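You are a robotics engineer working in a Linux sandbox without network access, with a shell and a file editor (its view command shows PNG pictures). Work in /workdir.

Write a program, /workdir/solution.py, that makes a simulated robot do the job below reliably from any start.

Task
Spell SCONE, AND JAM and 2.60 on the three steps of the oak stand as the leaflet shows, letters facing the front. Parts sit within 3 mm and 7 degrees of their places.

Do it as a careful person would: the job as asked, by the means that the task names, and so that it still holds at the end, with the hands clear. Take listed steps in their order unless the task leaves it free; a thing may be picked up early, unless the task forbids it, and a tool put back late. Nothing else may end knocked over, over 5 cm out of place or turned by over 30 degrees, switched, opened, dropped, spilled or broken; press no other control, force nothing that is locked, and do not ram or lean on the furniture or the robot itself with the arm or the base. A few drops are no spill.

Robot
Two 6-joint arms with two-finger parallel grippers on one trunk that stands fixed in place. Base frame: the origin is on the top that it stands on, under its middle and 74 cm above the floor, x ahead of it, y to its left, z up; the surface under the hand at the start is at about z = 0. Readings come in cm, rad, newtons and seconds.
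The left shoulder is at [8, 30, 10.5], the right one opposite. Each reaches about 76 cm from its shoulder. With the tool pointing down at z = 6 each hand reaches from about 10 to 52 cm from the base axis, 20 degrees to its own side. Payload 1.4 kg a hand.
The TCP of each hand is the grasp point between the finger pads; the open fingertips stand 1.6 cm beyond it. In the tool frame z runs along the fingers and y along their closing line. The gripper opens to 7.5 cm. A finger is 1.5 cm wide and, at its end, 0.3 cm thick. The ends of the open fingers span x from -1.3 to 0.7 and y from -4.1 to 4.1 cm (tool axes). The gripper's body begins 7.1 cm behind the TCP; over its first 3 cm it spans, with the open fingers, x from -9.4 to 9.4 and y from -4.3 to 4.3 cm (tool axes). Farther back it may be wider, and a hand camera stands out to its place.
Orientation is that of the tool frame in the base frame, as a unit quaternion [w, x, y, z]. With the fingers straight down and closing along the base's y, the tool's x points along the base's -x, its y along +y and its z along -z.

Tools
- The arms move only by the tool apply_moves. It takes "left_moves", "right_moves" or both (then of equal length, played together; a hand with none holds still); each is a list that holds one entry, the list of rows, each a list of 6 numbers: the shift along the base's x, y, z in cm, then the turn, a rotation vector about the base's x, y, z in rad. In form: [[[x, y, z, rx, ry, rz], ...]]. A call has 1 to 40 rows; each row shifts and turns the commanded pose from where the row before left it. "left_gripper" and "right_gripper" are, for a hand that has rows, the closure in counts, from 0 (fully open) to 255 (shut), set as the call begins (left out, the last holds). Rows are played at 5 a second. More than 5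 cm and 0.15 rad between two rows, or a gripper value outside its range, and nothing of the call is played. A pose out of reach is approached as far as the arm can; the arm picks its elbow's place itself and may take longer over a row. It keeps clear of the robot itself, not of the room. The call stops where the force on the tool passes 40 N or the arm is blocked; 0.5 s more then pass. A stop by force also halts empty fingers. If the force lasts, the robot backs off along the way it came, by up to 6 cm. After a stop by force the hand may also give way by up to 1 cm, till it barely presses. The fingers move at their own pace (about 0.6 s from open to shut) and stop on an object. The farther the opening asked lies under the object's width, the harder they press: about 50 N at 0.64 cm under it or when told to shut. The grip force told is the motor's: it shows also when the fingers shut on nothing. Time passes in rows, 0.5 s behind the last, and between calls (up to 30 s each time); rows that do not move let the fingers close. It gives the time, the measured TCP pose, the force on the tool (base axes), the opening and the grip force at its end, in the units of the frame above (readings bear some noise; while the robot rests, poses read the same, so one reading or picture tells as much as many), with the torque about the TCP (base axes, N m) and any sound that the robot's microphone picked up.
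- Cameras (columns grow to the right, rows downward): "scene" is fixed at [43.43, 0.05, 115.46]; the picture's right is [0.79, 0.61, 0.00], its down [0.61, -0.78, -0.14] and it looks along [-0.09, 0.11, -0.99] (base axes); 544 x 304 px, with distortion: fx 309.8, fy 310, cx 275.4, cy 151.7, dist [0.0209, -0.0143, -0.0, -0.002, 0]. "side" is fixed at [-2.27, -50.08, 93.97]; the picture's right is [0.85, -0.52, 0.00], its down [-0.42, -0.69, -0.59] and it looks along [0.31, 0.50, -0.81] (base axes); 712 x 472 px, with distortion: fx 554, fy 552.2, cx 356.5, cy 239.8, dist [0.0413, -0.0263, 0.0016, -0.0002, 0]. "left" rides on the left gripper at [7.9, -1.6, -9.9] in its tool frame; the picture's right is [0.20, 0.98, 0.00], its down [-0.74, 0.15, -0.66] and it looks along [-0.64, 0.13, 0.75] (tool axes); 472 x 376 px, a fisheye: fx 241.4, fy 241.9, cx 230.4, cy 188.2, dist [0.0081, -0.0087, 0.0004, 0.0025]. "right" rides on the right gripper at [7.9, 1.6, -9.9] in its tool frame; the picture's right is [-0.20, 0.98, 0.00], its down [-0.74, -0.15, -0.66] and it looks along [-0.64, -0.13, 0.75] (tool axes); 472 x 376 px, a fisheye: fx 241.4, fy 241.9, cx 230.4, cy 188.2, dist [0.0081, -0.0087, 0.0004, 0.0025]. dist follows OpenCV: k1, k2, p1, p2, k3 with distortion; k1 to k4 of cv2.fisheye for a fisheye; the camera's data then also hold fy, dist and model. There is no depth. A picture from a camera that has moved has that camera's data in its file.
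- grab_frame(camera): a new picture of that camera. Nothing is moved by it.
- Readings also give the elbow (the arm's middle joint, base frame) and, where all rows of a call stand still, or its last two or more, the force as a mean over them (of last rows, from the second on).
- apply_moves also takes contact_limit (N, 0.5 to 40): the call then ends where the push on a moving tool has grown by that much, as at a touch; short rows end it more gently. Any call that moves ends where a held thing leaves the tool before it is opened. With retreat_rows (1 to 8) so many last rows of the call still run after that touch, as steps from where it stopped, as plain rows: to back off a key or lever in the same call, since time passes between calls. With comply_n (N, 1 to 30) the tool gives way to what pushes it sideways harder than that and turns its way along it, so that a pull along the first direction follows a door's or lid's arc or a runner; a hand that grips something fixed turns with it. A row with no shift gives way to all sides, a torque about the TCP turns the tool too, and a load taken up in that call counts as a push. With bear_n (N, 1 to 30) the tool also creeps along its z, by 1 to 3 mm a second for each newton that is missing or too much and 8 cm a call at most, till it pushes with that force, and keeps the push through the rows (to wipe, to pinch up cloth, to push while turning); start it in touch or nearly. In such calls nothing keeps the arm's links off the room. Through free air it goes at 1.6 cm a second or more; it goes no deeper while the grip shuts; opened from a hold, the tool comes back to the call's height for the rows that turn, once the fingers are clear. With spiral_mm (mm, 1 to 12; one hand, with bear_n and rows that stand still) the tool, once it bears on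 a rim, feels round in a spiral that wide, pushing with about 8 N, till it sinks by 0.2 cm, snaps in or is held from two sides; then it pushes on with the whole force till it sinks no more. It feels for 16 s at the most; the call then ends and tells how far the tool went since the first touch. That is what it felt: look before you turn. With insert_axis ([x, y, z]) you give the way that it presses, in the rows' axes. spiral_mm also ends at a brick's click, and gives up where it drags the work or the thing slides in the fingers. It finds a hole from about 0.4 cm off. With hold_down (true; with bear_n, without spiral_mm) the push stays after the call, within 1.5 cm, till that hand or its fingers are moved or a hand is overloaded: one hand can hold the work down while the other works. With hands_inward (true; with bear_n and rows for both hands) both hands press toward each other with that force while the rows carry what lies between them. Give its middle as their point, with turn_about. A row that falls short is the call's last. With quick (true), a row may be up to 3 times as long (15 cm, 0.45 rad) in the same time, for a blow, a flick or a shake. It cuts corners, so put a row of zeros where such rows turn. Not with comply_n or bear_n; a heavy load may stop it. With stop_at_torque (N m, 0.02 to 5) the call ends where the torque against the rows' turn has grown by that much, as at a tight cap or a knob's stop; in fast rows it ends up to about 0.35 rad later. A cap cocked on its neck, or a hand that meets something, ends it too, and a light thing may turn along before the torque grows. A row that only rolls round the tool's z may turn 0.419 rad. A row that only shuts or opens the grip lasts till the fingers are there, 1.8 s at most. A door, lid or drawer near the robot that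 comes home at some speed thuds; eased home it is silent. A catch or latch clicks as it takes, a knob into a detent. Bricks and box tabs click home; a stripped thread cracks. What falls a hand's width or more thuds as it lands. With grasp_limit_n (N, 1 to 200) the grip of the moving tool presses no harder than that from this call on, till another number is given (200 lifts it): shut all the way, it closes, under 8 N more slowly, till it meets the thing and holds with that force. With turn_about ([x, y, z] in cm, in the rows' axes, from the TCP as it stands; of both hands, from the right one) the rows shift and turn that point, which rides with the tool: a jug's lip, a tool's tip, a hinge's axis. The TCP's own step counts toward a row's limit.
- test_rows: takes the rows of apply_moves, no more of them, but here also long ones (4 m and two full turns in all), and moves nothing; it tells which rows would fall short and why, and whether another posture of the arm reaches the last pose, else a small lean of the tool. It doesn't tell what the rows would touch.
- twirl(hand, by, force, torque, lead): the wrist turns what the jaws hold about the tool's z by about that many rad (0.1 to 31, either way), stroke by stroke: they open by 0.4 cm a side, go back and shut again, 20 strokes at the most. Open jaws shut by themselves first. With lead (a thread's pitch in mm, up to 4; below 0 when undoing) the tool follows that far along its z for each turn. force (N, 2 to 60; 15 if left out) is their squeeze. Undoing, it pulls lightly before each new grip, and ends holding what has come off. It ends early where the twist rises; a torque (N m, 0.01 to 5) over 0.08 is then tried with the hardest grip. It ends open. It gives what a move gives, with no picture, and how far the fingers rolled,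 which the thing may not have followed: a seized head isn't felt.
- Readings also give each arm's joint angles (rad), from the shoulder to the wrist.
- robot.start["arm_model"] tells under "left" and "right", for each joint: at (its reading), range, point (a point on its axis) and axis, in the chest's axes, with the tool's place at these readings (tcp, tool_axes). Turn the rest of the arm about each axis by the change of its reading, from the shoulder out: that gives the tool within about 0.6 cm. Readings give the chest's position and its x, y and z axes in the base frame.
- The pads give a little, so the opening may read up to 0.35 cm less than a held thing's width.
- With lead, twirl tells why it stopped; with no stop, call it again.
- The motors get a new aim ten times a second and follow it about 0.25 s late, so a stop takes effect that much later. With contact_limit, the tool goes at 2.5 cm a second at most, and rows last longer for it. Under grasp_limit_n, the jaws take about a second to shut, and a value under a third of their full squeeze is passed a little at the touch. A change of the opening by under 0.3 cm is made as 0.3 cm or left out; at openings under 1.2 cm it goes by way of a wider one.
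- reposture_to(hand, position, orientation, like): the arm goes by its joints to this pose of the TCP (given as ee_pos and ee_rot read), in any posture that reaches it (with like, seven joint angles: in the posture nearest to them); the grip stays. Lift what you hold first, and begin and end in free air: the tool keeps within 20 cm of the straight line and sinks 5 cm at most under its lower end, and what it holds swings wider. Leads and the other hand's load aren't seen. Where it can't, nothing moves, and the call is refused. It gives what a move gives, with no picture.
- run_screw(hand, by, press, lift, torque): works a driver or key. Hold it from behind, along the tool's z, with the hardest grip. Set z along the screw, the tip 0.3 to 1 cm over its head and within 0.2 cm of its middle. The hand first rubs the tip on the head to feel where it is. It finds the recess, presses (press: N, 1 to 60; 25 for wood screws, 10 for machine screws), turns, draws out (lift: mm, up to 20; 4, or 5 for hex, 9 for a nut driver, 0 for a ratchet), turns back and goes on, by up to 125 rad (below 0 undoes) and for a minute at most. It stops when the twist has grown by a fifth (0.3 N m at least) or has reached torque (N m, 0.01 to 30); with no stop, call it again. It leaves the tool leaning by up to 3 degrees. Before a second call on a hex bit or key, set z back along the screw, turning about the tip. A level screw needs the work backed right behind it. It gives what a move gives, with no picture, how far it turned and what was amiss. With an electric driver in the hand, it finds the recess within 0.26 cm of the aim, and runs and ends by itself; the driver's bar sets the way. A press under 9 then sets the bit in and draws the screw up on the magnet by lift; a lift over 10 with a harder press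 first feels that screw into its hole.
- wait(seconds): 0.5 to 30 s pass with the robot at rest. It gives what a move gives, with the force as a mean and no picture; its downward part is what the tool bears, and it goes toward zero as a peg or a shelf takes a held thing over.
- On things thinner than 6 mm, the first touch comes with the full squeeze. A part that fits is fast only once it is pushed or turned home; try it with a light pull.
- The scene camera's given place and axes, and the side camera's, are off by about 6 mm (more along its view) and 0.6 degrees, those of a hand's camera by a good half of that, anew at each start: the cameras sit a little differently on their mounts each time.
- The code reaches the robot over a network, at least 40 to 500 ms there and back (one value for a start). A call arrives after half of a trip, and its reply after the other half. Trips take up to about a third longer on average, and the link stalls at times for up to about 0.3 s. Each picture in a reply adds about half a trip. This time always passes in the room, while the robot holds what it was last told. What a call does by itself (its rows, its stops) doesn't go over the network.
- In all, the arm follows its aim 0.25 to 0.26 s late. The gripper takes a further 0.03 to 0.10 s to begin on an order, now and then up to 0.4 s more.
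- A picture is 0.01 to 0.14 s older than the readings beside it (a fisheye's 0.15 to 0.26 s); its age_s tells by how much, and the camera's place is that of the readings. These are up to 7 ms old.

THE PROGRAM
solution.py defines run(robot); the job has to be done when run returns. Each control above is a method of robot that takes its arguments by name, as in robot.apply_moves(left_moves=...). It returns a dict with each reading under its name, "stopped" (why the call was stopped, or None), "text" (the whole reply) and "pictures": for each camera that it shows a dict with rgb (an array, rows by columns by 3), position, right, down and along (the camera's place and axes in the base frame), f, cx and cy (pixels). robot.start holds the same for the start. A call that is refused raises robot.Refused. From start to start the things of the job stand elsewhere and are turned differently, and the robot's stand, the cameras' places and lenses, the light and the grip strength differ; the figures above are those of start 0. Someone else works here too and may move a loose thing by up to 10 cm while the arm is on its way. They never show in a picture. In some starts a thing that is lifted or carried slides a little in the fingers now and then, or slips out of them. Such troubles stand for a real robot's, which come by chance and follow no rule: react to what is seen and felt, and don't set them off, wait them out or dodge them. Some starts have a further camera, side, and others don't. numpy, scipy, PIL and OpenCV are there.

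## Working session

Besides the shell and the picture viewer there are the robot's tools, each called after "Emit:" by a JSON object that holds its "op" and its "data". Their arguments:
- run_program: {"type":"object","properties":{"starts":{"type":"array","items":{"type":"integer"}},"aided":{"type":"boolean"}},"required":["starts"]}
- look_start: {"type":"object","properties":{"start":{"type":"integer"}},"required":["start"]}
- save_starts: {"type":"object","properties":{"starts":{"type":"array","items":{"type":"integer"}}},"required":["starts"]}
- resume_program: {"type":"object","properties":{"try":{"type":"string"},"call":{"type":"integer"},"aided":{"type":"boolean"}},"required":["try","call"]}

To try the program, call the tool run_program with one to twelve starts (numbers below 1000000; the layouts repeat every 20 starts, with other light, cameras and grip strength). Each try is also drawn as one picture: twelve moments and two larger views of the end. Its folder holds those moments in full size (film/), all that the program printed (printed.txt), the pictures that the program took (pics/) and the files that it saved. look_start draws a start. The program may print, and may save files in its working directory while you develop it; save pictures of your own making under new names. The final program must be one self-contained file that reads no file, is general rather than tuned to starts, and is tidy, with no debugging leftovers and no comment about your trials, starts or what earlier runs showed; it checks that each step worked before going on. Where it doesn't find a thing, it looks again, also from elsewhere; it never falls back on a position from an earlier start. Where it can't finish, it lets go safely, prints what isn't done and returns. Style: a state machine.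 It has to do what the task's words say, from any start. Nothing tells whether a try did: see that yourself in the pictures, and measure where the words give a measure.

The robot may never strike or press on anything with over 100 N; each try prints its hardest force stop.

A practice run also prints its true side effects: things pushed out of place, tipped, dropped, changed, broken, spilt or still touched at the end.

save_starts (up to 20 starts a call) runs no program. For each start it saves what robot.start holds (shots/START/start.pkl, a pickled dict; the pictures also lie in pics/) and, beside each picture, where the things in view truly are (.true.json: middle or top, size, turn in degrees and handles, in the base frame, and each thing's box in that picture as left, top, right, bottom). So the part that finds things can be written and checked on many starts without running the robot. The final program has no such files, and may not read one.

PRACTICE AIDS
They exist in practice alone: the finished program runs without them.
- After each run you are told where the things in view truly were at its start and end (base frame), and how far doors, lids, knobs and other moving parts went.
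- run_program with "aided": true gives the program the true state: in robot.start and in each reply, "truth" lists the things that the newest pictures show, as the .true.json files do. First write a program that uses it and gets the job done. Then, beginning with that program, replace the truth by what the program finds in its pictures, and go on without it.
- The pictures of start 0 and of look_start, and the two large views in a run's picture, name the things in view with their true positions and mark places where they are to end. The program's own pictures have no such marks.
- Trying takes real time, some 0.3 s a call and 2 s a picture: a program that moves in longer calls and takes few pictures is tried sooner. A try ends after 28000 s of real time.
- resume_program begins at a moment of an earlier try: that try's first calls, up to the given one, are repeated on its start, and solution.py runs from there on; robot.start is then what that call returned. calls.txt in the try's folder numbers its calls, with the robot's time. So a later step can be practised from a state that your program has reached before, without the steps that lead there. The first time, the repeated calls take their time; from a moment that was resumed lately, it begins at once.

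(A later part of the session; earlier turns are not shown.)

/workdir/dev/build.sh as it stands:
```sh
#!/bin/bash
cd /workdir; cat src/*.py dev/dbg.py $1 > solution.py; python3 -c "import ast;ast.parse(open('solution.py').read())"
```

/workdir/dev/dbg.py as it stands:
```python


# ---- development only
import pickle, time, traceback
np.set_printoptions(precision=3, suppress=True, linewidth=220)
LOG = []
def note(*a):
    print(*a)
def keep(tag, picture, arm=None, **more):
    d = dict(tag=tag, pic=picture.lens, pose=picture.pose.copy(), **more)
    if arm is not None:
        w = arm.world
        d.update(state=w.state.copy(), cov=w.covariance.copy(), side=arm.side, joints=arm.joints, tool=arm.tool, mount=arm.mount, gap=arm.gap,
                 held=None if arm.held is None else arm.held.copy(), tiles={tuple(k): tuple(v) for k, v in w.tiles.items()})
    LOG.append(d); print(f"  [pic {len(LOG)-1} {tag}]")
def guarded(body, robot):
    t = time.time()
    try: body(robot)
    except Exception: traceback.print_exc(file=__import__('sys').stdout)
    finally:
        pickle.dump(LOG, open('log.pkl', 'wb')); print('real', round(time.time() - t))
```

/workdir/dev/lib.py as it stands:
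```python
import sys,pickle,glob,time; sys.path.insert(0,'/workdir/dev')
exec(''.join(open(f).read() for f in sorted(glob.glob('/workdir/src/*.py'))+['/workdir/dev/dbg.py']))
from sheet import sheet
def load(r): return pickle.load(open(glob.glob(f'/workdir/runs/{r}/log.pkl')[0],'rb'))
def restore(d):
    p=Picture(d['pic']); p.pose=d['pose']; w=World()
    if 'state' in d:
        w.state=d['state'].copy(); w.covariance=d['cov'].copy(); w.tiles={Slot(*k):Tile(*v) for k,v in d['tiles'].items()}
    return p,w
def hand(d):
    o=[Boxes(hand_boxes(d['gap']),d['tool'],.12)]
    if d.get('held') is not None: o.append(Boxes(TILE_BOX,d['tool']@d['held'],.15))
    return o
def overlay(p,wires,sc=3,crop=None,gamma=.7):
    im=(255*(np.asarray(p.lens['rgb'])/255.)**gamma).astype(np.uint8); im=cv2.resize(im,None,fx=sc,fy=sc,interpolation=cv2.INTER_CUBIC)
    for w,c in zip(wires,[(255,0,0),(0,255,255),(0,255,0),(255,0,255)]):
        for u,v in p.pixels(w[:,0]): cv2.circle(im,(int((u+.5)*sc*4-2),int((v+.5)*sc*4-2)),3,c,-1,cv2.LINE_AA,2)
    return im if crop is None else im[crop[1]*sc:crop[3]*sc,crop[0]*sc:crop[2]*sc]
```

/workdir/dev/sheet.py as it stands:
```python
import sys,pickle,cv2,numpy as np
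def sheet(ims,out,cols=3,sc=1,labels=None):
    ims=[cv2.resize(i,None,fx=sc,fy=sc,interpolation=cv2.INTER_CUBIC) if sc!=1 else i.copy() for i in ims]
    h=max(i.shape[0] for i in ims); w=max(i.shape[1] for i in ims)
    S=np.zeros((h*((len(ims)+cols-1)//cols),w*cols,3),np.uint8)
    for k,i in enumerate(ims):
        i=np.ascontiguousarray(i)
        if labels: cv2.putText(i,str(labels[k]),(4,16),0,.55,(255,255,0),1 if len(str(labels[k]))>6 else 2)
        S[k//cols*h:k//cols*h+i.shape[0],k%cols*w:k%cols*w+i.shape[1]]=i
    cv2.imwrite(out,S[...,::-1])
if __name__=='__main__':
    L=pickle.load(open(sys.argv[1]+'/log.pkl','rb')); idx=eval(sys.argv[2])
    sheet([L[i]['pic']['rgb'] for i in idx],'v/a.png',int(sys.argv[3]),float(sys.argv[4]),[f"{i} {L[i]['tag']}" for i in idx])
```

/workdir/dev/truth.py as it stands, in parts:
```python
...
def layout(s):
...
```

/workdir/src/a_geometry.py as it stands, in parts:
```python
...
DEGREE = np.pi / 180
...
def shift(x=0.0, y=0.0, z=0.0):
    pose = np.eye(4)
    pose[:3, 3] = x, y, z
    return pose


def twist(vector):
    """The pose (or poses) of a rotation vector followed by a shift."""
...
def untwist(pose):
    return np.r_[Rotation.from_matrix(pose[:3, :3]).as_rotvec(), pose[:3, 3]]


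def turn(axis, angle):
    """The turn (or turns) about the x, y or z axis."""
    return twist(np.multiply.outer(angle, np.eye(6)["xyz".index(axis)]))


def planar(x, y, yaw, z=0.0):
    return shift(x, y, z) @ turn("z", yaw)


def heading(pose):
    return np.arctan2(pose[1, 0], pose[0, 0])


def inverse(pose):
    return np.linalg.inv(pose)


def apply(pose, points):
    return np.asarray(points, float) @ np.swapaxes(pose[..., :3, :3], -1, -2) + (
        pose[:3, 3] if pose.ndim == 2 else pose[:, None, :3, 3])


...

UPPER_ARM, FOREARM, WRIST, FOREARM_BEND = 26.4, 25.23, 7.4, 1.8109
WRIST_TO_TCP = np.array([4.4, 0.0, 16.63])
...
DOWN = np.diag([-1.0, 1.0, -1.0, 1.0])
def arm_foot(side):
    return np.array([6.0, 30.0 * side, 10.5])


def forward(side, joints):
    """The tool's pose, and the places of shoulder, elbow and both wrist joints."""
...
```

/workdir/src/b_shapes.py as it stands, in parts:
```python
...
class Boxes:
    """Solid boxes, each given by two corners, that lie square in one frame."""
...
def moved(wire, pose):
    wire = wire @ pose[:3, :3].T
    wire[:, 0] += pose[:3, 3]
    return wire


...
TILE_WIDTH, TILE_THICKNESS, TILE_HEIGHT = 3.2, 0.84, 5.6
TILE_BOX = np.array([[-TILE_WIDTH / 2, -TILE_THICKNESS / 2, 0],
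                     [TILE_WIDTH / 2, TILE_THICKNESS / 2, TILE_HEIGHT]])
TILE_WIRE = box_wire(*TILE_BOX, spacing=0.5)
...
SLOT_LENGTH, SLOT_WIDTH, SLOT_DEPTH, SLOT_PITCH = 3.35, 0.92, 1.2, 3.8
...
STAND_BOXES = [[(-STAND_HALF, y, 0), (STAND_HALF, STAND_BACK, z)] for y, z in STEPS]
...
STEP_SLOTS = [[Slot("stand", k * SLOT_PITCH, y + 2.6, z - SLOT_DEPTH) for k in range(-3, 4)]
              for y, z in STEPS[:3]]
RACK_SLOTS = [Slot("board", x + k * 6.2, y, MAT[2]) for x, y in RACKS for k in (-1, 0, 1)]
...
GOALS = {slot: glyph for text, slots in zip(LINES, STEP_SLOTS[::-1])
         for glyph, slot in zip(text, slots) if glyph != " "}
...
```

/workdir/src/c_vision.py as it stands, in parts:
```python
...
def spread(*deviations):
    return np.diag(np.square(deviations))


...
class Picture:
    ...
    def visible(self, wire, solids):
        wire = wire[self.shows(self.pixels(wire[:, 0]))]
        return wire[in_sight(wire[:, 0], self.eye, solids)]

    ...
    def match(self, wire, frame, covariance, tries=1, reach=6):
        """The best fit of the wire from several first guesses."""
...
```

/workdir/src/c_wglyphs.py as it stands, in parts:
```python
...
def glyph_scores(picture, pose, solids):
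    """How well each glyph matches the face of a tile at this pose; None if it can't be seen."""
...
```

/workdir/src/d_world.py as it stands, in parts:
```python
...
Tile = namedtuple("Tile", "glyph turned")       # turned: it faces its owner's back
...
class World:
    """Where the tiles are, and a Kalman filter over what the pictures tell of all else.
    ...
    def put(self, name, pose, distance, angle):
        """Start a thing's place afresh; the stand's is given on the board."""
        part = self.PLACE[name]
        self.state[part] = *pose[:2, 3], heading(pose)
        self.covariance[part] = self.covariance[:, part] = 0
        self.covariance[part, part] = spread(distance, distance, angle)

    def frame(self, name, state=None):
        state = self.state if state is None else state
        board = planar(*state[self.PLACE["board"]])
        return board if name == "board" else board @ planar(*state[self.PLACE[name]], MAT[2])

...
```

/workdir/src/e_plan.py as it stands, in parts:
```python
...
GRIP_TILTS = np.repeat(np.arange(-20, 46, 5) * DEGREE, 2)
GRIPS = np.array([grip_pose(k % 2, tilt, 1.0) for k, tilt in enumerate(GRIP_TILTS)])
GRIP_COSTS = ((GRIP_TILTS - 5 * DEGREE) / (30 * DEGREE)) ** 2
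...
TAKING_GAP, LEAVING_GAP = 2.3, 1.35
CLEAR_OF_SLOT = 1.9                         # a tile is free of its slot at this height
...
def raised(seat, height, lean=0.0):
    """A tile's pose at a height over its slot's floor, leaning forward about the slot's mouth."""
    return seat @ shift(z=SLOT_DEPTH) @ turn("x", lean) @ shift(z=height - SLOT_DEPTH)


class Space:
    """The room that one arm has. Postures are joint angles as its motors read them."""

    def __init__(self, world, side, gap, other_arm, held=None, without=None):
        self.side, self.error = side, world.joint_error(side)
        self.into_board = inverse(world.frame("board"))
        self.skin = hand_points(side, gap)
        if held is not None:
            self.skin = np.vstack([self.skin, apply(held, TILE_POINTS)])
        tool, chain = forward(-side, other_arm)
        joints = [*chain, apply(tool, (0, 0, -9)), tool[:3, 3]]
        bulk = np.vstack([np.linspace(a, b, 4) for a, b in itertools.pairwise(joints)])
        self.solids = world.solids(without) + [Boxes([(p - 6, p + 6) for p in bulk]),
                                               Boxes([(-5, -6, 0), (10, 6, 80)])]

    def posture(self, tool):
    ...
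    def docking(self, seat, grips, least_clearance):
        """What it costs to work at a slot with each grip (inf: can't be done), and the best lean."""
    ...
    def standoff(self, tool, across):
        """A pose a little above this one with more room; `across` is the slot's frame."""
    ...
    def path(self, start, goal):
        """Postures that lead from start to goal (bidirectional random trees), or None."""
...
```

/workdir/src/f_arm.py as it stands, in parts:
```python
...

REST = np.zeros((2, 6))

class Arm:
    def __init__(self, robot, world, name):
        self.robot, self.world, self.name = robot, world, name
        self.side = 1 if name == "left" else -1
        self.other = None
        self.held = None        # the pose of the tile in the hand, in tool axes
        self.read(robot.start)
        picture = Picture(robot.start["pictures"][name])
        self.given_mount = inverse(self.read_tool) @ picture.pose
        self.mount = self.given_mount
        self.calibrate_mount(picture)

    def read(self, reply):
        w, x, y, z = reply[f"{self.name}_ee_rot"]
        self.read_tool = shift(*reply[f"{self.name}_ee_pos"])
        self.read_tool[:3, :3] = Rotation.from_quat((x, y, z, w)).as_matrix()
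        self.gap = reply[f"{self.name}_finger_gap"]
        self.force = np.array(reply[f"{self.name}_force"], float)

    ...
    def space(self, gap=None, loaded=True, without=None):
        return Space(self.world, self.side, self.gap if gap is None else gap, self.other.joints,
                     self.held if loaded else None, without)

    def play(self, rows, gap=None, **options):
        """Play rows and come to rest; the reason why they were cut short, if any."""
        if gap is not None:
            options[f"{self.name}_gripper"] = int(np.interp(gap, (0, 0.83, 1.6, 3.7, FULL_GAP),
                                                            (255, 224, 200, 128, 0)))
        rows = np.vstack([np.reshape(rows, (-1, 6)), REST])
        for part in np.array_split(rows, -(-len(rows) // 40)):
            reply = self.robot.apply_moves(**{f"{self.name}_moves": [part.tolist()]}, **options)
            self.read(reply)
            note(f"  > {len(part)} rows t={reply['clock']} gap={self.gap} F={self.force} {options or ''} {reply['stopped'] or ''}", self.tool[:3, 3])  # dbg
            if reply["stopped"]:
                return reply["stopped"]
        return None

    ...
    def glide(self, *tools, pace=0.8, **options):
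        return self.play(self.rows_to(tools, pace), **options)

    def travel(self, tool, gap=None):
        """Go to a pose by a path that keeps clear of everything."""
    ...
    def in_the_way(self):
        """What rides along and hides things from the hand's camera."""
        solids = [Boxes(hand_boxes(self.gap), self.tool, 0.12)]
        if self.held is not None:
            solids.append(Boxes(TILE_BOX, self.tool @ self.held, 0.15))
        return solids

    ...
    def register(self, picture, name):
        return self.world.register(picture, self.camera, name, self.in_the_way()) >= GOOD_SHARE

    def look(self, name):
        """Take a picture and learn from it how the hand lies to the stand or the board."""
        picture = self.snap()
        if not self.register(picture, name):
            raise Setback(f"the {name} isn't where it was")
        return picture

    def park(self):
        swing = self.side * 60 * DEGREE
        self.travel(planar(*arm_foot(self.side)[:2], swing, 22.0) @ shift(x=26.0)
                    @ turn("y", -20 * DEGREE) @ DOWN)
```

View /workdir/v/a.png

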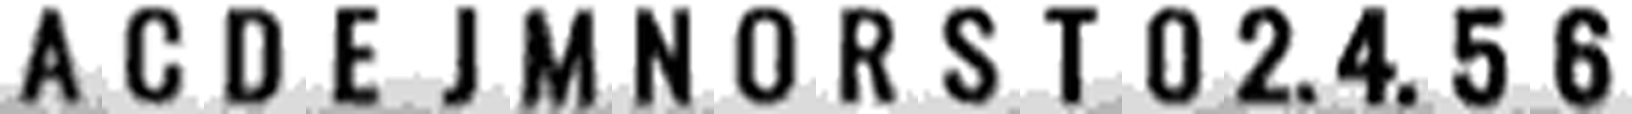

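```bash
cd /workdir; export OMP_NUM_THREADS=1 OPENBLAS_NUM_THREADS=1; python3 - <<'E'
s=open('src/e_plan.py').read()
s=s.replace('''    def __init__(self, world, side, gap, other_arm, held=None, without=None):''','''    def __init__(self, world, side, gap, held=None, without=None, other_arm=None):''')
s=s.replace('''        tool, chain = forward(-side, other_arm)
        joints = [*chain, apply(tool, (0, 0, -9)), tool[:3, 3]]
        bulk = np.vstack([np.linspace(a, b, 4) for a, b in itertools.pairwise(joints)])
        self.solids = world.solids(without) + [Boxes([(p - 6, p + 6) for p in bulk]),
                                               Boxes([(-5, -6, 0), (10, 6, 80)])]
''','''        self.solids = world.solids(without) + [Boxes(CAMERA_POLE)]
        if other_arm is not None:
            self.solids.append(Boxes(arm_boxes(-side, other_arm)))
''')
s+='''

Transfer = namedtuple("Transfer", "cost side grip source target")
Stop = namedtuple("Stop", "slot turned")


class Router:
    """Finds the arms, grips and spare slots by which a tile gets to its goal."""

    RELAY_COST = 5.0

    def __init__(self, world, goal, glyph, vacated=None, barred=()):
        self.world, self.goal, self.barred = world, Stop(goal, False), barred
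        self.spare = [Stop(slot, turned) for slot in itertools.chain(RACK_SLOTS, *STEP_SLOTS)
                      for turned in (False, True)
                      if (slot not in world.tiles or slot == vacated) and GOALS.get(slot) != glyph]
        self.spaces = {(side, gap): Space(world, side, gap, without=vacated)
                       for side in SIDES for gap in (TAKING_GAP, LEAVING_GAP)}

    def costs(self, stop, gap, sides=SIDES, grips=GRIPS):
        """A table of arms by grips for taking or leaving a tile at a stop."""
        least = 0.3 if gap == TAKING_GAP else -0.1
        return np.array([self.spaces[side, gap].docking(self.world.seat(*stop), grips, least)[0]
                         + 2.0 * self.barred.count((side, stop)) for side in sides])

    def onward_costs(self):
        """The costs of leaving the tile at each spare stop and of getting it on from there."""
        take, leave = (np.array([self.costs(stop, gap) for stop in self.spare])
                       for gap in (TAKING_GAP, LEAVING_GAP))
        onward = np.full(len(self.spare), np.inf)
        direct = self.costs(self.goal, LEAVING_GAP)
        for _ in range(2):
            best = np.minimum(direct, (leave + onward[:, None, None]).min(0))
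            onward = (take + best + GRIP_COSTS).min((1, 2)) + self.RELAY_COST
        return leave, onward

    def from_slot(self, source, relays):
        """The best next transfer for the tile that stands at `source`."""
        targets, leave = [self.goal], self.costs(self.goal, LEAVING_GAP)[None]
        if relays:
            spare_leave, onward = self.onward_costs()
            onward[[stop == source for stop in self.spare]] = np.inf
            targets += self.spare
            leave = np.vstack([leave, spare_leave + onward[:, None, None]])
        total = self.costs(source, TAKING_GAP) + GRIP_COSTS + leave
        target, side, grip = np.unravel_index(total.argmin(), total.shape)
        return Transfer(total.min(), SIDES[side], GRIPS[grip], source, targets[target])

    def from_hand(self, side, held):
        """The best stop for the tile that a hand holds; None if there is none."""
        costs = [self.costs(self.goal, LEAVING_GAP, [side], inverse(held)[None]).item()]
        if costs[0] > self.RELAY_COST:
            costs += [self.costs(stop, LEAVING_GAP, [side], inverse(held)[None]).item() + onward
                      for stop, onward in zip(self.spare, self.onward_costs()[1])]
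        return [self.goal, *self.spare][np.argmin(costs)] if min(costs) < np.inf else None
'''
open('src/e_plan.py','w').write(s)
s=open('src/a_geometry.py').read()
s=s.replace("UPPER_ARM, FOREARM, WRIST,","SIDES = (1, -1)     # left, right\nUPPER_ARM, FOREARM, WRIST,")
open('src/a_geometry.py','w').write(s)
s=open('src/b_shapes.py').read().rstrip()+'\n'
s+='''

def arm_boxes(side, joints):
    tool, chain = forward(side, joints)
    nodes = [arm_foot(side) * (1, 1, 0), *chain, apply(tool, (0, 0, -9)), apply(tool, (0, 0, -4))]
    return [(p - 5.5, p + 5.5) for a, b in itertools.pairwise(nodes) for p in np.linspace(a, b, 4)]


CAMERA_POLE = [(-5, -6, 0), (10, 6, 80)]
'''
open('src/b_shapes.py','w').write(s)
s=open('src/f_arm.py').read()
s=s.replace('''self.gap if gap is None else gap, self.other.joints,
                     self.held if loaded else None, without)''','''self.gap if gap is None else gap,
                     self.held if loaded else None, without, self.other.joints)''')
s=s.replace('''        if not self.register(picture, name):
            raise''','''        found = self.register(picture, name)
        keep(name, picture, self)  # dbg
        if not found:
            raise''')
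s=s.replace('''    def park(self):
        swing''','''    def match_tile(self, picture, pose, doubt, tries=1, without=None):
        """Fit a tile that is expected at `pose`, by a twist about the middle of its upper end."""
        solids = [Boxes(TILE_BOX, pose), *self.world.solids(without), self.in_the_way()[0]]
        wire = picture.visible(moved(TILE_WIRE, pose), solids)
        fit = picture.match(wire, pose @ TILE_HEAD, doubt, tries, reach=4)
        note(f"   tile n={fit.count} share={fit.share:.2f}", fit.twist)  # dbg
        return pose @ TILE_HEAD @ twist(fit.twist) @ inverse(TILE_HEAD), fit

    def park(self):
        if self.parked:
            return
        swing''')
s=s.replace('''                    @ turn("y", -20 * DEGREE) @ DOWN)
''','''                    @ turn("y", -20 * DEGREE) @ DOWN)
        self.parked = True
''')
s=s.replace("        self.other = None\n","        self.other, self.parked = None, False\n")
s=s.replace("        rows = np.vstack([np.reshape","        self.parked = False\n        rows = np.vstack([np.reshape")
s=s.replace("REST = np","TILE_HEAD = shift(z=TILE_HEIGHT - 1.0)\nREST = np")
open('src/f_arm.py','w').write(s)
E
cat > src/g_job.py <<'E'


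# ------------------------------------------------------------------------------------------ job

# Where a hand looks at its half of the board from: out from the middle, back, height, turn, tilt.
VIEWPOINTS = [(22, -9, 21, -35, 15), (25, -6, 22, -10, 22), (28, -11, 20, 0, 15),
              (33, -6, 20, 15, 20), (29, -3, 22, 0, 25), (20, -4, 23, -25, 30)]


class Job:
    """The state machine: each state is a method that returns the next one."""

    def __init__(self, robot):
        self.robot, self.world = robot, World()
        left, right = Arm(robot, self.world, "left"), Arm(robot, self.world, "right")
        left.other, right.other = right, left
        self.arms = {1: left, -1: right}
        self.goal = self.transfer = self.glyph = None

    @property
    def arm(self):
        return self.arms[self.transfer.side]

    def run(self):
        state = self.locate
        while state:
            note("STATE", state.__name__)  # dbg
            state = state()

    def locate(self):
        picture = Picture(self.robot.grab_frame(camera="scene")["pictures"]["scene"])
        stand, stand_share = locate(picture, "stand")
        board, board_share = locate(picture, "board", [Boxes(STAND_BOXES, stand)])
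        note("coarse", stand_share, board_share)  # dbg
        self.world.put("board", board, 1.2, 0.012)
        self.world.put("stand", inverse(board) @ stand, 0.3, 0.008)
        self.world.tiles = {slot: Tile(None, False) for slot in RACK_SLOTS}
        return self.survey

    def survey(self):
        """Read the tiles in the racks with the hands' cameras."""
        world, readings = self.world, {slot: [] for slot in RACK_SLOTS}
        for arm in self.arms.values():
            mine = [slot for slot in RACK_SLOTS if slot.x * arm.side < 0]
            looks = 0
            for out, back, height, swing, tilt in VIEWPOINTS:
                place = planar(-arm.side * out, back, (90 + arm.side * swing) * DEGREE, height)
                try:
                    arm.travel(world.frame("board") @ place @ turn("y", -tilt * DEGREE) @ DOWN,
                               TAKING_GAP)
                    picture = arm.look("board")
                except Setback as setback:
                    note("survey:", setback)  # dbg
                    continue
                looks += 1
                keep("survey", picture, arm)  # dbg
                for slot in mine:
                    scores = glyph_scores(picture, world.seat(slot),
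                                          world.solids(slot) + arm.in_the_way())
                    if scores is not None and scores.max() > 0.85:
                        readings[slot].append(scores)
                arm.register(picture, "stand")
                if looks > 1 and all(readings[slot] for slot in mine):
                    break
            arm.park()
        slots = [slot for slot in RACK_SLOTS if readings[slot]]
        scores = np.array([np.mean(readings[slot], 0) for slot in slots])
        scores = scores[:, [GLYPHS.index(glyph) for glyph in TILE_SET]]
        for row, column in zip(*linear_sum_assignment(scores, maximize=True)):
            world.tiles[slots[row]] = Tile(TILE_SET[column], False)
        note("read", "".join(tile.glyph or "?" for tile in world.tiles.values()), scores.max(1))  # dbg
        return self.choose

    def in_place(self, slot):
        return slot in GOALS and self.world.tiles.get(slot) == Tile(GOALS[slot], False)

    def choose(self):
        """Settle which tile goes next, and how."""
        self.goal = next((slot for slot in GOALS if not self.in_place(slot)), None)
        if self.goal is None:
            return self.finish
        self.glyph = GOALS[self.goal]
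        sources = [Stop(slot, tile.turned) for slot, tile in self.world.tiles.items()
                   if tile.glyph == self.glyph and not self.in_place(slot)]
        for relays in (False, True):
            self.transfer = min((Router(self.world, self.goal, self.glyph, source.slot)
                                 .from_slot(source, relays) for source in sources),
                                key=lambda transfer: transfer.cost)
            if self.transfer.cost < Router.RELAY_COST:
                break
        t = self.transfer  # dbg
        note(f"===== {self.glyph} cost {t.cost:.2f} side {t.side} grip {np.flatnonzero((GRIPS == t.grip).all((1, 2)))} {tuple(t.source.slot)} {t.source.turned} -> {tuple(t.target.slot)} {t.target.turned}")  # dbg
        return self.take

    def take(self):
        arm, world, grip, source = self.arm, self.world, self.transfer.grip, self.transfer.source
        arm.other.park()
        lean = arm.space(TAKING_GAP, without=source.slot).docking(
            world.seat(*source), grip[None], 0.0)[1][0]

        def hand_at(height):
            return raised(world.seat(*source), height, lean) @ grip

        arm.travel(arm.space(TAKING_GAP).standoff(hand_at(CLEAR_OF_SLOT), world.seat(*source)),
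                   TAKING_GAP)
        arm.look(source.slot.owner)
        arm.glide(hand_at(CLEAR_OF_SLOT), hand_at(0))
        note("   off", untwist(inverse(hand_at(0)) @ arm.tool))  # dbg
        arm.play(REST, gap=0)
        tile = world.tiles.pop(source.slot)
        arm.held = inverse(grip)
        picture = arm.look(source.slot.owner)
        pose, fit = arm.match_tile(picture, raised(world.seat(*source), 0, lean),
                                   spread(0.03, 0.01, 0.02, 0.06, 0.15, 0.03), 5)
        arm.held = inverse(arm.tool) @ pose
        note("   held", untwist(grip @ arm.held))  # dbg
        keep("grasp", picture, arm)  # dbg
        lifted = shift(z=CLEAR_OF_SLOT + 0.1) @ arm.tool
        arm.glide(lifted, arm.space().standoff(lifted, world.seat(*source)))
        return self.carry

    def carry(self):
        arm, world, target = self.arm, self.world, self.transfer.target
        self.lean = arm.space(LEAVING_GAP, loaded=False).docking(
            world.seat(*target), inverse(arm.held)[None], -1.0)[1][0]
        note("   lean", self.lean)  # dbg
        arm.travel(arm.space().standoff(self.hand_at(CLEAR_OF_SLOT), world.seat(*target)))
        picture = arm.look(target.slot.owner)
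        arm.match_tile(picture, arm.tool @ arm.held, spread(0.01, 0.03, 0.01, 0.1, 0.05, 0.1), 3)
        return self.insert

    def hand_at(self, height):
        return raised(self.world.seat(*self.transfer.target), height, self.lean) @ inverse(self.arm.held)

    def miss(self, height):
        """The twist by which the held tile is off its line over the slot."""
        return untwist(inverse(self.hand_at(height) @ self.arm.held) @ self.arm.tool @ self.arm.held)

    def insert(self):
        arm, world, target = self.arm, self.world, self.transfer.target
        hover = SLOT_DEPTH + 0.35
        arm.glide(self.hand_at(CLEAR_OF_SLOT), self.hand_at(hover))
        for _ in range(4):
            picture = arm.look(target.slot.owner)
            arm.match_tile(picture, arm.tool @ arm.held, spread(0.01, 0.03, 0.01, 0.1, 0.05, 0.1))
            miss = self.miss(hover)
            note("   MISS", miss)  # dbg
            if np.abs(miss[3:5]).max() < 0.05:
                break
            arm.glide(self.hand_at(hover))
        arm.glide(self.hand_at(0.5), pace=0.3)
        note("   DOWN", self.miss(0))  # dbg
        arm.look(target.slot.owner)
        note("   DOWN", self.miss(0))  # dbg
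        if self.miss(0)[5] > 0.9:
            seat = world.seat(*target)[:3, :3]
            angles = np.arange(36) * 0.7
            loop = np.c_[np.cos(angles), np.sin(angles), 0 * angles] * (0.1 + angles[:, None] / 100)
            arm.play(np.c_[np.diff(np.vstack([np.zeros(3), loop, np.zeros(3)]), axis=0) @ seat.T, np.zeros((37, 3))])
            arm.look(target.slot.owner)
            note("   WIGGLED", self.miss(0))  # dbg
        if self.miss(0)[5] > 0.9:
            return None
        arm.glide(self.hand_at(0.1), pace=0.3)
        note("   SEAT", self.miss(0))  # dbg
        arm.play(REST, gap=LEAVING_GAP)
        above = self.hand_at(CLEAR_OF_SLOT)
        arm.held = None
        world.tiles[target.slot] = Tile(self.glyph, target.turned)
        arm.glide(above, arm.space().standoff(above, world.seat(*target)))
        picture = arm.look(target.slot.owner)
        arm.match_tile(picture, world.seat(*target), spread(0.03, 0.03, 0.02, 0.1, 0.2, 0.3), 5, target.slot)
        return self.choose

    def finish(self):
        for arm in self.arms.values():
            arm.park()


def run(robot):
    guarded(lambda r: Job(r).run(), robot)  # dbg
    return  # dbg
    Job(robot).run()
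E
cat > dev/t_route.py <<'E'
import sys; sys.path.insert(0,'dev')
from lib import *
from truth import layout
note=lambda *a:None
for s in eval(sys.argv[1]):
    S,B=layout(s); j=Job.__new__(Job); w=j.world=World(); w.put('board',B,1,1); w.put('stand',inverse(B)@S,1,1)
    w.tiles={sl:Tile(g,False) for sl,g in zip(RACK_SLOTS,TILE_SET)}; o=''; t=time.time()
    for k in range(25):
        if j.choose()==j.finish: break
        T=j.transfer; g=np.flatnonzero((GRIPS==T.grip).all((1,2)))[0]
        o+=f" {j.glyph}{'LR'[T.side<0]}{GRIP_TILTS[g]/DEGREE:+.0f}{'ab'[g%2]}:{T.cost:.1f}"+('' if T.target.slot==j.goal else f'>{T.target.slot.owner[0]}({T.target.slot.x:.0f},{T.target.slot.y:.0f}){"t"*T.target.turned}')
        if not np.isfinite(T.cost): break
        del w.tiles[T.source.slot]; w.tiles[T.target.slot]=Tile(j.glyph,T.target.turned)
    print(s,f'{np.degrees(heading(S)):.0f} {time.time()-t:.0f}s',o,flush=True)
E
sed -i 's/^def note(\*a):/def note(*a):\n    if QUIET: return/; s/^LOG = \[\]/LOG = []; QUIET = False/' dev/dbg.py; sed -i 's/^note=lambda.*/import lib; lib.QUIET=True/' dev/t_route.py
(python3 dev/t_route.py "range(0,10)" > v/c1.txt &  python3 dev/t_route.py "range(10,20)" > v/c2.txt; wait); cat v/c1.txt v/c2.txt
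```

```text
0 -171 14s  SR+20b:1.3 CL+5b:6.4>s(8,-6) CR+20b:1.4 OR+15b:1.1 NR+35b:2.3 EL+5b:6.2>s(8,-6) ER+15b:1.2 AL+25b:0.6 NL+25b:0.5 DL+20b:0.4 JL+15b:0.2 AL+10b:0.1 ML+10b:0.1 2R+10b:0.0 6R+10b:0.0 0R+5b:0.0
1 -90 2s  SR+30b:2.0 CL+20a:1.3 OR+25b:1.6 NL+25a:1.6 EL+30a:1.9 AL+5a:0.0 NL+10a:0.0 DL+10a:0.0 JL+15a:0.1 AL+20a:0.2 ML+20a:0.5 2R+5b:0.0 6R+5b:0.0 0R+5b:0.0
2 -91 2s  SR+30b:2.0 CL+20a:1.3 OR+25b:1.6 NL+25a:1.6 EL+30a:1.9 AL+5a:0.0 NL+5a:0.0 DL+10a:0.0 JL+15a:0.1 AL+15a:0.2 ML+20a:0.7 2R+5b:0.0 6R+5b:0.0 0R+5b:0.0
3 -20 17s  SR+5a:6.2>s(4,-6) SL+15a:1.2 CL+15a:1.1 OR+35a:2.5 NL+20a:1.3 EL+25a:1.6 AL-5a:1.0 NL-15b:5.4>b(-35,8) NL+5a:0.0 DL+10a:0.0 JL+15a:0.1 AL+20a:0.2 ML+25a:0.4 2R+5a:0.0 6R+5a:0.0 0R+5a:0.0
4 -91 10s  SR+35b:2.3 CL+20a:1.3 OR+25b:1.6 NL+20a:1.3 EL+25a:1.6 AL+5a:0.0 NL+5a:0.0 DL+5a:0.0 JL+15a:0.1 AL+15a:0.1 ML+0a:5.1>s(0,-6) MR+5b:0.1 2R+10b:0.0 6R+5b:0.0 0R+5b:0.0
5 -175 2s  SR+30b:2.1 CL+25b:1.7 OR+25b:1.6 NL+20b:1.3 EL+15b:1.2 AL+20b:0.2 NL+15b:0.2 DL+15b:0.1 JL+10b:0.0 AL+5b:0.0 ML+5b:0.0 2R+25b:0.5 6R+20b:0.4 0R+15b:0.2
6 -54 25s  SR+5a:6.2>s(0,-6) SL+15a:1.2 CL+15a:1.1 OR+5b:6.4>s(-11,-6) OL+20a:1.4 NL+25a:1.6 EL+30a:1.9 AL+5a:0.0 NL+15a:0.2 DL+10a:0.0 JL+20a:0.2 AL+25a:0.4 ML+5a:5.2>s(-4,-6) MR+10a:0.2 2R+5a:0.0 6R+5a:0.0 0R+5a:0.0
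7 -164 15s  SR+20b:1.7 CL+5b:6.4>s(0,-6) CR+20b:1.4 OR+15b:1.1 NR+30b:2.0 EL+5b:6.2>s(-4,-6) ER+15b:1.2 AL+25b:0.5 NL+20b:0.4 DL+20b:0.4 JL+15b:0.2 AL+10b:0.2 ML+10b:0.2 2R+15b:0.1 6R+10b:0.0 0R+5b:0.0
8 100 8s  SR+30a:2.0 CL+20b:1.5 OR+30a:2.3 NL+15b:1.8 EL+15b:1.2 AL+25b:0.5 NL+25a:5.8>b(-29,0) NL+20b:0.4 DL+15b:0.2 JL+10b:0.0 AL+10b:0.0 ML+5b:0.0 2R+20a:0.4 6R+25a:0.5 0R+30a:0.8
9 -90 14s  SR+5b:6.2>s(11,-6) SL+10a:1.2 CL+20a:1.3 OR+25b:1.7 NL+15a:1.1 EL+15a:1.2 AL+5a:0.0 NL+0a:0.0 DL-5a:0.3 JL+5a:0.1 AL+5a:0.1 ML+5b:5.0>b(-29,8) ML+10a:0.0 2R+15b:0.1 6R+10b:0.0 0R+5b:0.0
10 -177 2s  SR+30b:1.9 CL+25b:1.6 OR+25b:1.6 NL+20b:1.3 EL+20b:1.3 AL+20b:0.2 NL+15b:0.2 DL+15b:0.1 JL+10b:0.0 AL+5b:0.0 ML+5b:0.0 2R+20b:0.4 6R+15b:0.2 0R+15b:0.1
11 -91 7s  SR+5b:6.3>s(11,-6) SL+15a:1.3 CL+20a:1.3 OR+25b:1.8 NL+20a:1.3 EL+25a:1.6 AL+5a:0.0 NL+5a:0.0 DL+5a:0.0 JL+15a:0.1 AL+15a:0.1 ML+10a:2.2 2R+10b:0.1 6R+10b:0.0 0R+5b:0.0
12 -81 2s  SR+30b:2.1 CL+15a:1.1 OR+25b:1.6 NL+20a:1.4 EL+25a:1.6 AL+5a:0.0 NL+5a:0.0 DL+10a:0.0 JL+25a:0.4 AL+15a:0.2 ML+20a:0.5 2R+5b:0.0 6R+5b:0.0 0R+5b:0.0
13 -90 2s  SR+30b:2.0 CL+20a:1.3 OR+25b:1.6 NL+25a:1.6 EL+30a:1.9 AL+5a:0.0 NL+10a:0.0 DL+10a:0.0 JL+15a:0.1 AL+20a:0.2 ML+20a:0.5 2R+5b:0.0 6R+5b:0.0 0R+5b:0.0
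14 -56 16s  SR+5a:6.1>s(4,-6) SL+10a:1.1 CL+15a:1.1 OR+5b:6.2>s(-8,-6) OL+15a:1.2 NL+20a:1.3 EL+25a:1.6 AL+5a:0.0 NL+30a:0.8 DL+5a:0.0 JL+20a:0.4 AL+20a:0.2 ML+25a:1.5 2R+5b:0.0 6R+5a:0.0 0R+5a:0.0
15 -90 2s  SR+25b:2.0 CL+25a:1.6 OR+20b:1.3 NR+20b:1.4 EL+35a:2.3 AL+10a:0.0 NL+10a:0.0 DL+15a:0.1 JL+20a:0.3 AL+25a:0.4 ML+30a:0.8 2R+5b:0.0 6R+5b:0.0 0R+5b:0.0
16 -91 9s  SR+35b:2.3 CL+20a:1.3 OR+25b:1.6 NL+20a:1.3 EL+25a:1.6 AL+5a:0.0 NL+5a:0.0 DL+5a:0.0 JL+15a:0.1 AL+15a:0.1 ML+5a:5.1>s(4,-6) MR+5b:0.1 2R+10b:0.0 6R+5b:0.0 0R+5b:0.0
17 -168 2s  SR+30b:3.3 CL+25b:3.1 OR+20b:1.3 NR+20b:1.4 EL+25b:1.8 AL+20b:0.3 NL+15b:0.2 DL+15b:0.1 JL+10b:0.1 AL+10b:0.0 ML+5b:0.0 2R+20b:0.6 6R+10b:0.9 0R+10b:0.1
18 -92 2s  SR+30b:2.0 CL+20a:1.3 OR+20b:1.3 NL+25a:1.6 EL+30a:1.9 AL+5a:0.0 NL+5a:0.0 DL+10a:0.0 JL+15a:0.1 AL+15a:0.2 ML+20a:0.6 2R+5b:0.0 6R+5b:0.0 0R+5b:0.0
19 -90 2s  SR+30b:2.0 CL+20a:1.3 OR+20b:1.6 NL+25a:1.6 EL+30a:1.9 AL+5a:0.0 NL+5a:0.0 DL+10a:0.0 JL+15a:0.1 AL+15a:0.2 ML+20a:0.5 2R+5b:0.0 6R+5b:0.0 0R+5b:0.0
```

```bash
cd /workdir; dev/build.sh; wc -l solution.py
```

```text
1172 solution.py
```

Emit:
{"op": "run_program", "data": {"starts": [1]}}

```text
start 1: the program ran to its end; ended at 46 s after 19 calls; force stops 0; side effects: special s is still touched; picture: runs/009_start1/film.png
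truly, at the start (base frame, cm): oak letter stand middle [34.0, 0.0, 10.8], turned -90.0 degrees; letter a tile middle [45.0, 35.2, 3.8], turned -90.0 degrees; letter a tile middle [45.0, 29.0, 3.8], turned -90.0 degrees; letter c tile middle [45.0, 22.8, 3.8], turned -90.0 degrees; letter d tile middle [36.5, 35.2, 3.8], turned -90.0 degrees; letter e tile middle [36.5, 29.0, 3.8], turned -90.0 degrees; letter j tile middle [36.5, 22.8, 3.8], turned -90.0 degrees; letter m tile middle [28.0, 35.2, 3.8], turned -90.0 degrees; letter n tile middle [28.0, 29.0, 3.8], turned -90.0 degrees; letter n tile middle [28.0, 22.8, 3.8], turned -90.0 degrees; letter o tile middle [45.0, -22.8, 3.8], turned -90.0 degrees; letter s tile middle [45.0, -35.2, 3.8], turned -90.0 degrees; figure nought tile middle [36.5, -29.0, 3.8], turned -90.0 degrees; figure two tile middle [36.5, -35.2, 3.8], turned -90.0 degrees; figure six tile middle [28.0, -35.2, 3.8], turned -90.0 degrees; letter r tile middle [45.0, -29.0, 3.8], turned -90.0 degrees
truly, at the end (base frame, cm): oak letter stand middle [34.0, 0.0, 10.8], turned -90.0 degrees; letter a tile middle [45.0, 35.2, 3.8], turned -90.0 degrees; letter a tile middle [45.0, 29.0, 3.8], turned -90.0 degrees; letter c tile middle [45.0, 22.8, 3.8], turned -90.0 degrees; letter d tile middle [36.5, 35.2, 3.8], turned -90.0 degrees; letter e tile middle [36.5, 29.0, 3.8], turned -90.0 degrees; letter j tile middle [36.5, 22.8, 3.8], turned -90.0 degrees; letter m tile middle [28.0, 35.2, 3.8], turned -90.0 degrees; letter n tile middle [28.0, 29.0, 3.8], turned -90.0 degrees; letter n tile middle [28.0, 22.8, 3.8], turned -90.0 degrees; letter o tile middle [45.0, -22.8, 3.8], turned -90.0 degrees; letter s tile middle [36.7, 8.1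, 16.8], turned -89.0 degrees; figure nought tile middle [36.5, -29.0, 3.8], turned -90.0 degrees; figure two tile middle [36.5, -35.2, 3.8], turned -90.0 degrees; figure six tile middle [28.0, -35.2, 3.8], turned -90.0 degrees; letter tile board middle [36.5, 0.0, 1.1], turned -90.0 degrees
pic 4 board]
  [pic 5 survey]
   stand n=578 share=0.90 blur=0.4 [-0.     0.001 -0.002 -0.045  0.125  0.017]
  > 6 rows t=18.3 gap=2.3 F=[ 0.5 -0.4 -0.1] {'right_gripper': 176}  [ 31.363 -25.34   21.988]
   board n=536 share=0.68 blur=3.4 [-0.004  0.002 -0.001 -0.104 -0.139 -0.027]
  [pic 6 board]
  [pic 7 survey]
   stand n=482 share=0.90 blur=0.5 [ 0.001  0.     0.    -0.037  0.072  0.05 ]
  > 13 rows t=22.4 gap=2.3 F=[ 0.6 -1.   1. ]   [ 18.907 -52.619  22.073]
read AACDEJMNNORST02456 [0.984 0.983 0.979 0.976 0.977 0.978 0.969 0.979 0.973 0.975 0.974 0.98  0.977 0.977 0.974 0.97  0.95  0.953]
STATE choose
===== S cost 2.56 side -1 grip [21] ('board', 35.2, 8.5, np.float64(1.0)) False -> ('stand', -7.6, 4.7, 9.0) False
STATE take
  > 26 rows t=28.5 gap=2.3 F=[-1.   0.3  0. ] {'right_gripper': 176}  [ 45.68  -35.802  10.712]
   board n=564 share=0.72 blur=6.3 [-0.006 -0.011 -0.005  0.057 -0.037  0.066]
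  [pic 8 board]
  > 13 rows t=32.6 gap=2.3 F=[-1.2 -0.4  0.4]   [ 45.862 -35.545   6.517]
   off [ 0.001 -0.009 -0.006 -0.018 -0.098  0.05 ]
  > 4 rows t=34.5 gap=0.77 F=[-0.2  0.3 -0.1] {'right_gripper': 255}  [ 45.732 -35.614   6.451]
   board n=412 share=0.66 blur=2.9 [ 0.001  0.     0.002 -0.023  0.065  0.031]
  [pic 9 board]
   tile n=22 share=0.39 [ 0.027 -0.001 -0.016 -0.009 -0.007  0.003]
   held [ 0.031 -0.002 -0.018 -0.006  0.123  0.076]
  [pic 10 grasp]
  > 15 rows t=38.9 gap=0.77 F=[ 1.1 -0.2 -1.4]   [ 45.947 -35.627  10.494]
STATE carry
   lean 0.0
  > 25 rows t=45.1 gap=0.77 F=[-0.1  0.   2. ]   [37.794  7.197 19.635]
   stand n=192 share=0.71 blur=9.2 [ 0.008  0.002 -0.003  0.22  -0.116  0.307]
  [pic 11 stand]
   tile n=35 share=0.47 [-0.002 -0.017  0.001  0.011  0.001  0.013]
STATE insert
Traceback (most recent call last):
  File "solution.py", line 1169, in guarded
    try: body(robot)
         ~~~~^^^^^^^
  File "solution.py", line 1148, in <lambda>
    guarded(lambda r: Job(r).run(), robot)  # dbg
                      ~~~~~~~~~~^^
  File "solution.py", line 995, in run
    state = state()
  File "solution.py", line 1109, in insert
    arm.glide(self.hand_at(CLEAR_OF_SLOT), self.hand_at(hover))
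    ~~~~~~~~~^^^^^^^^^^^^^^^^^^^^^^^^^^^^^^^^^^^^^^^^^^^^^^^^^^
  File "solution.py", line 910, in glide
    return self.play(self.rows_to(tools, pace), **options)
                     ~~~~~~~~~~~~^^^^^^^^^^^^^
  File "solution.py", line 905, in rows_to
    raise Setback("a pose is out of reach")
<run_path>.Setback: a pose is out of reach
real 63
```

```bash
cd /workdir; export OMP_NUM_THREADS=1 OPENBLAS_NUM_THREADS=1; cat > dev/ov.py <<'E'
import sys; sys.path.insert(0,'dev')
from lib import *
# ov.py run idx cols scale crop [plain]
L=load(sys.argv[1]); idx=eval(sys.argv[2]); ims=[]; crop=eval(sys.argv[5]) if len(sys.argv)>5 else None
for i in idx:
    d=L[i]; p,w=restore(d); ws=[]
    if len(sys.argv)<7 and 'state' in d:
        ws=[p.visible(w.wire(n),w.solids()+hand(d)) for n in('board','stand')]
        if d['held'] is not None:
            T=d['tool']@d['held']; ws.append(p.visible(moved(TILE_WIRE,T),w.solids()+hand(d)[:1]+[Boxes(TILE_BOX,T)]))
    ims.append(overlay(p,ws,int(sys.argv[4]),crop))
sheet(ims,'v/a.png',int(sys.argv[3]),1,[f"{i} {L[i]['tag']}" for i in idx])
E
python3 dev/ov.py 009_start1 "[8,10,11]" 3 4 "(160,40,300,220)"; cp v/a.png v/b.png;  python3 dev/ov.py 009_start1 "[8,10,11]" 3 4 "(160,40,300,220)" p; python3 -c "
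import cv2,numpy as np; cv2.imwrite('v/a.png',np.vstack([cv2.imread('v/b.png'),cv2.imread('v/a.png')]))"
```

```text
(no output)
```

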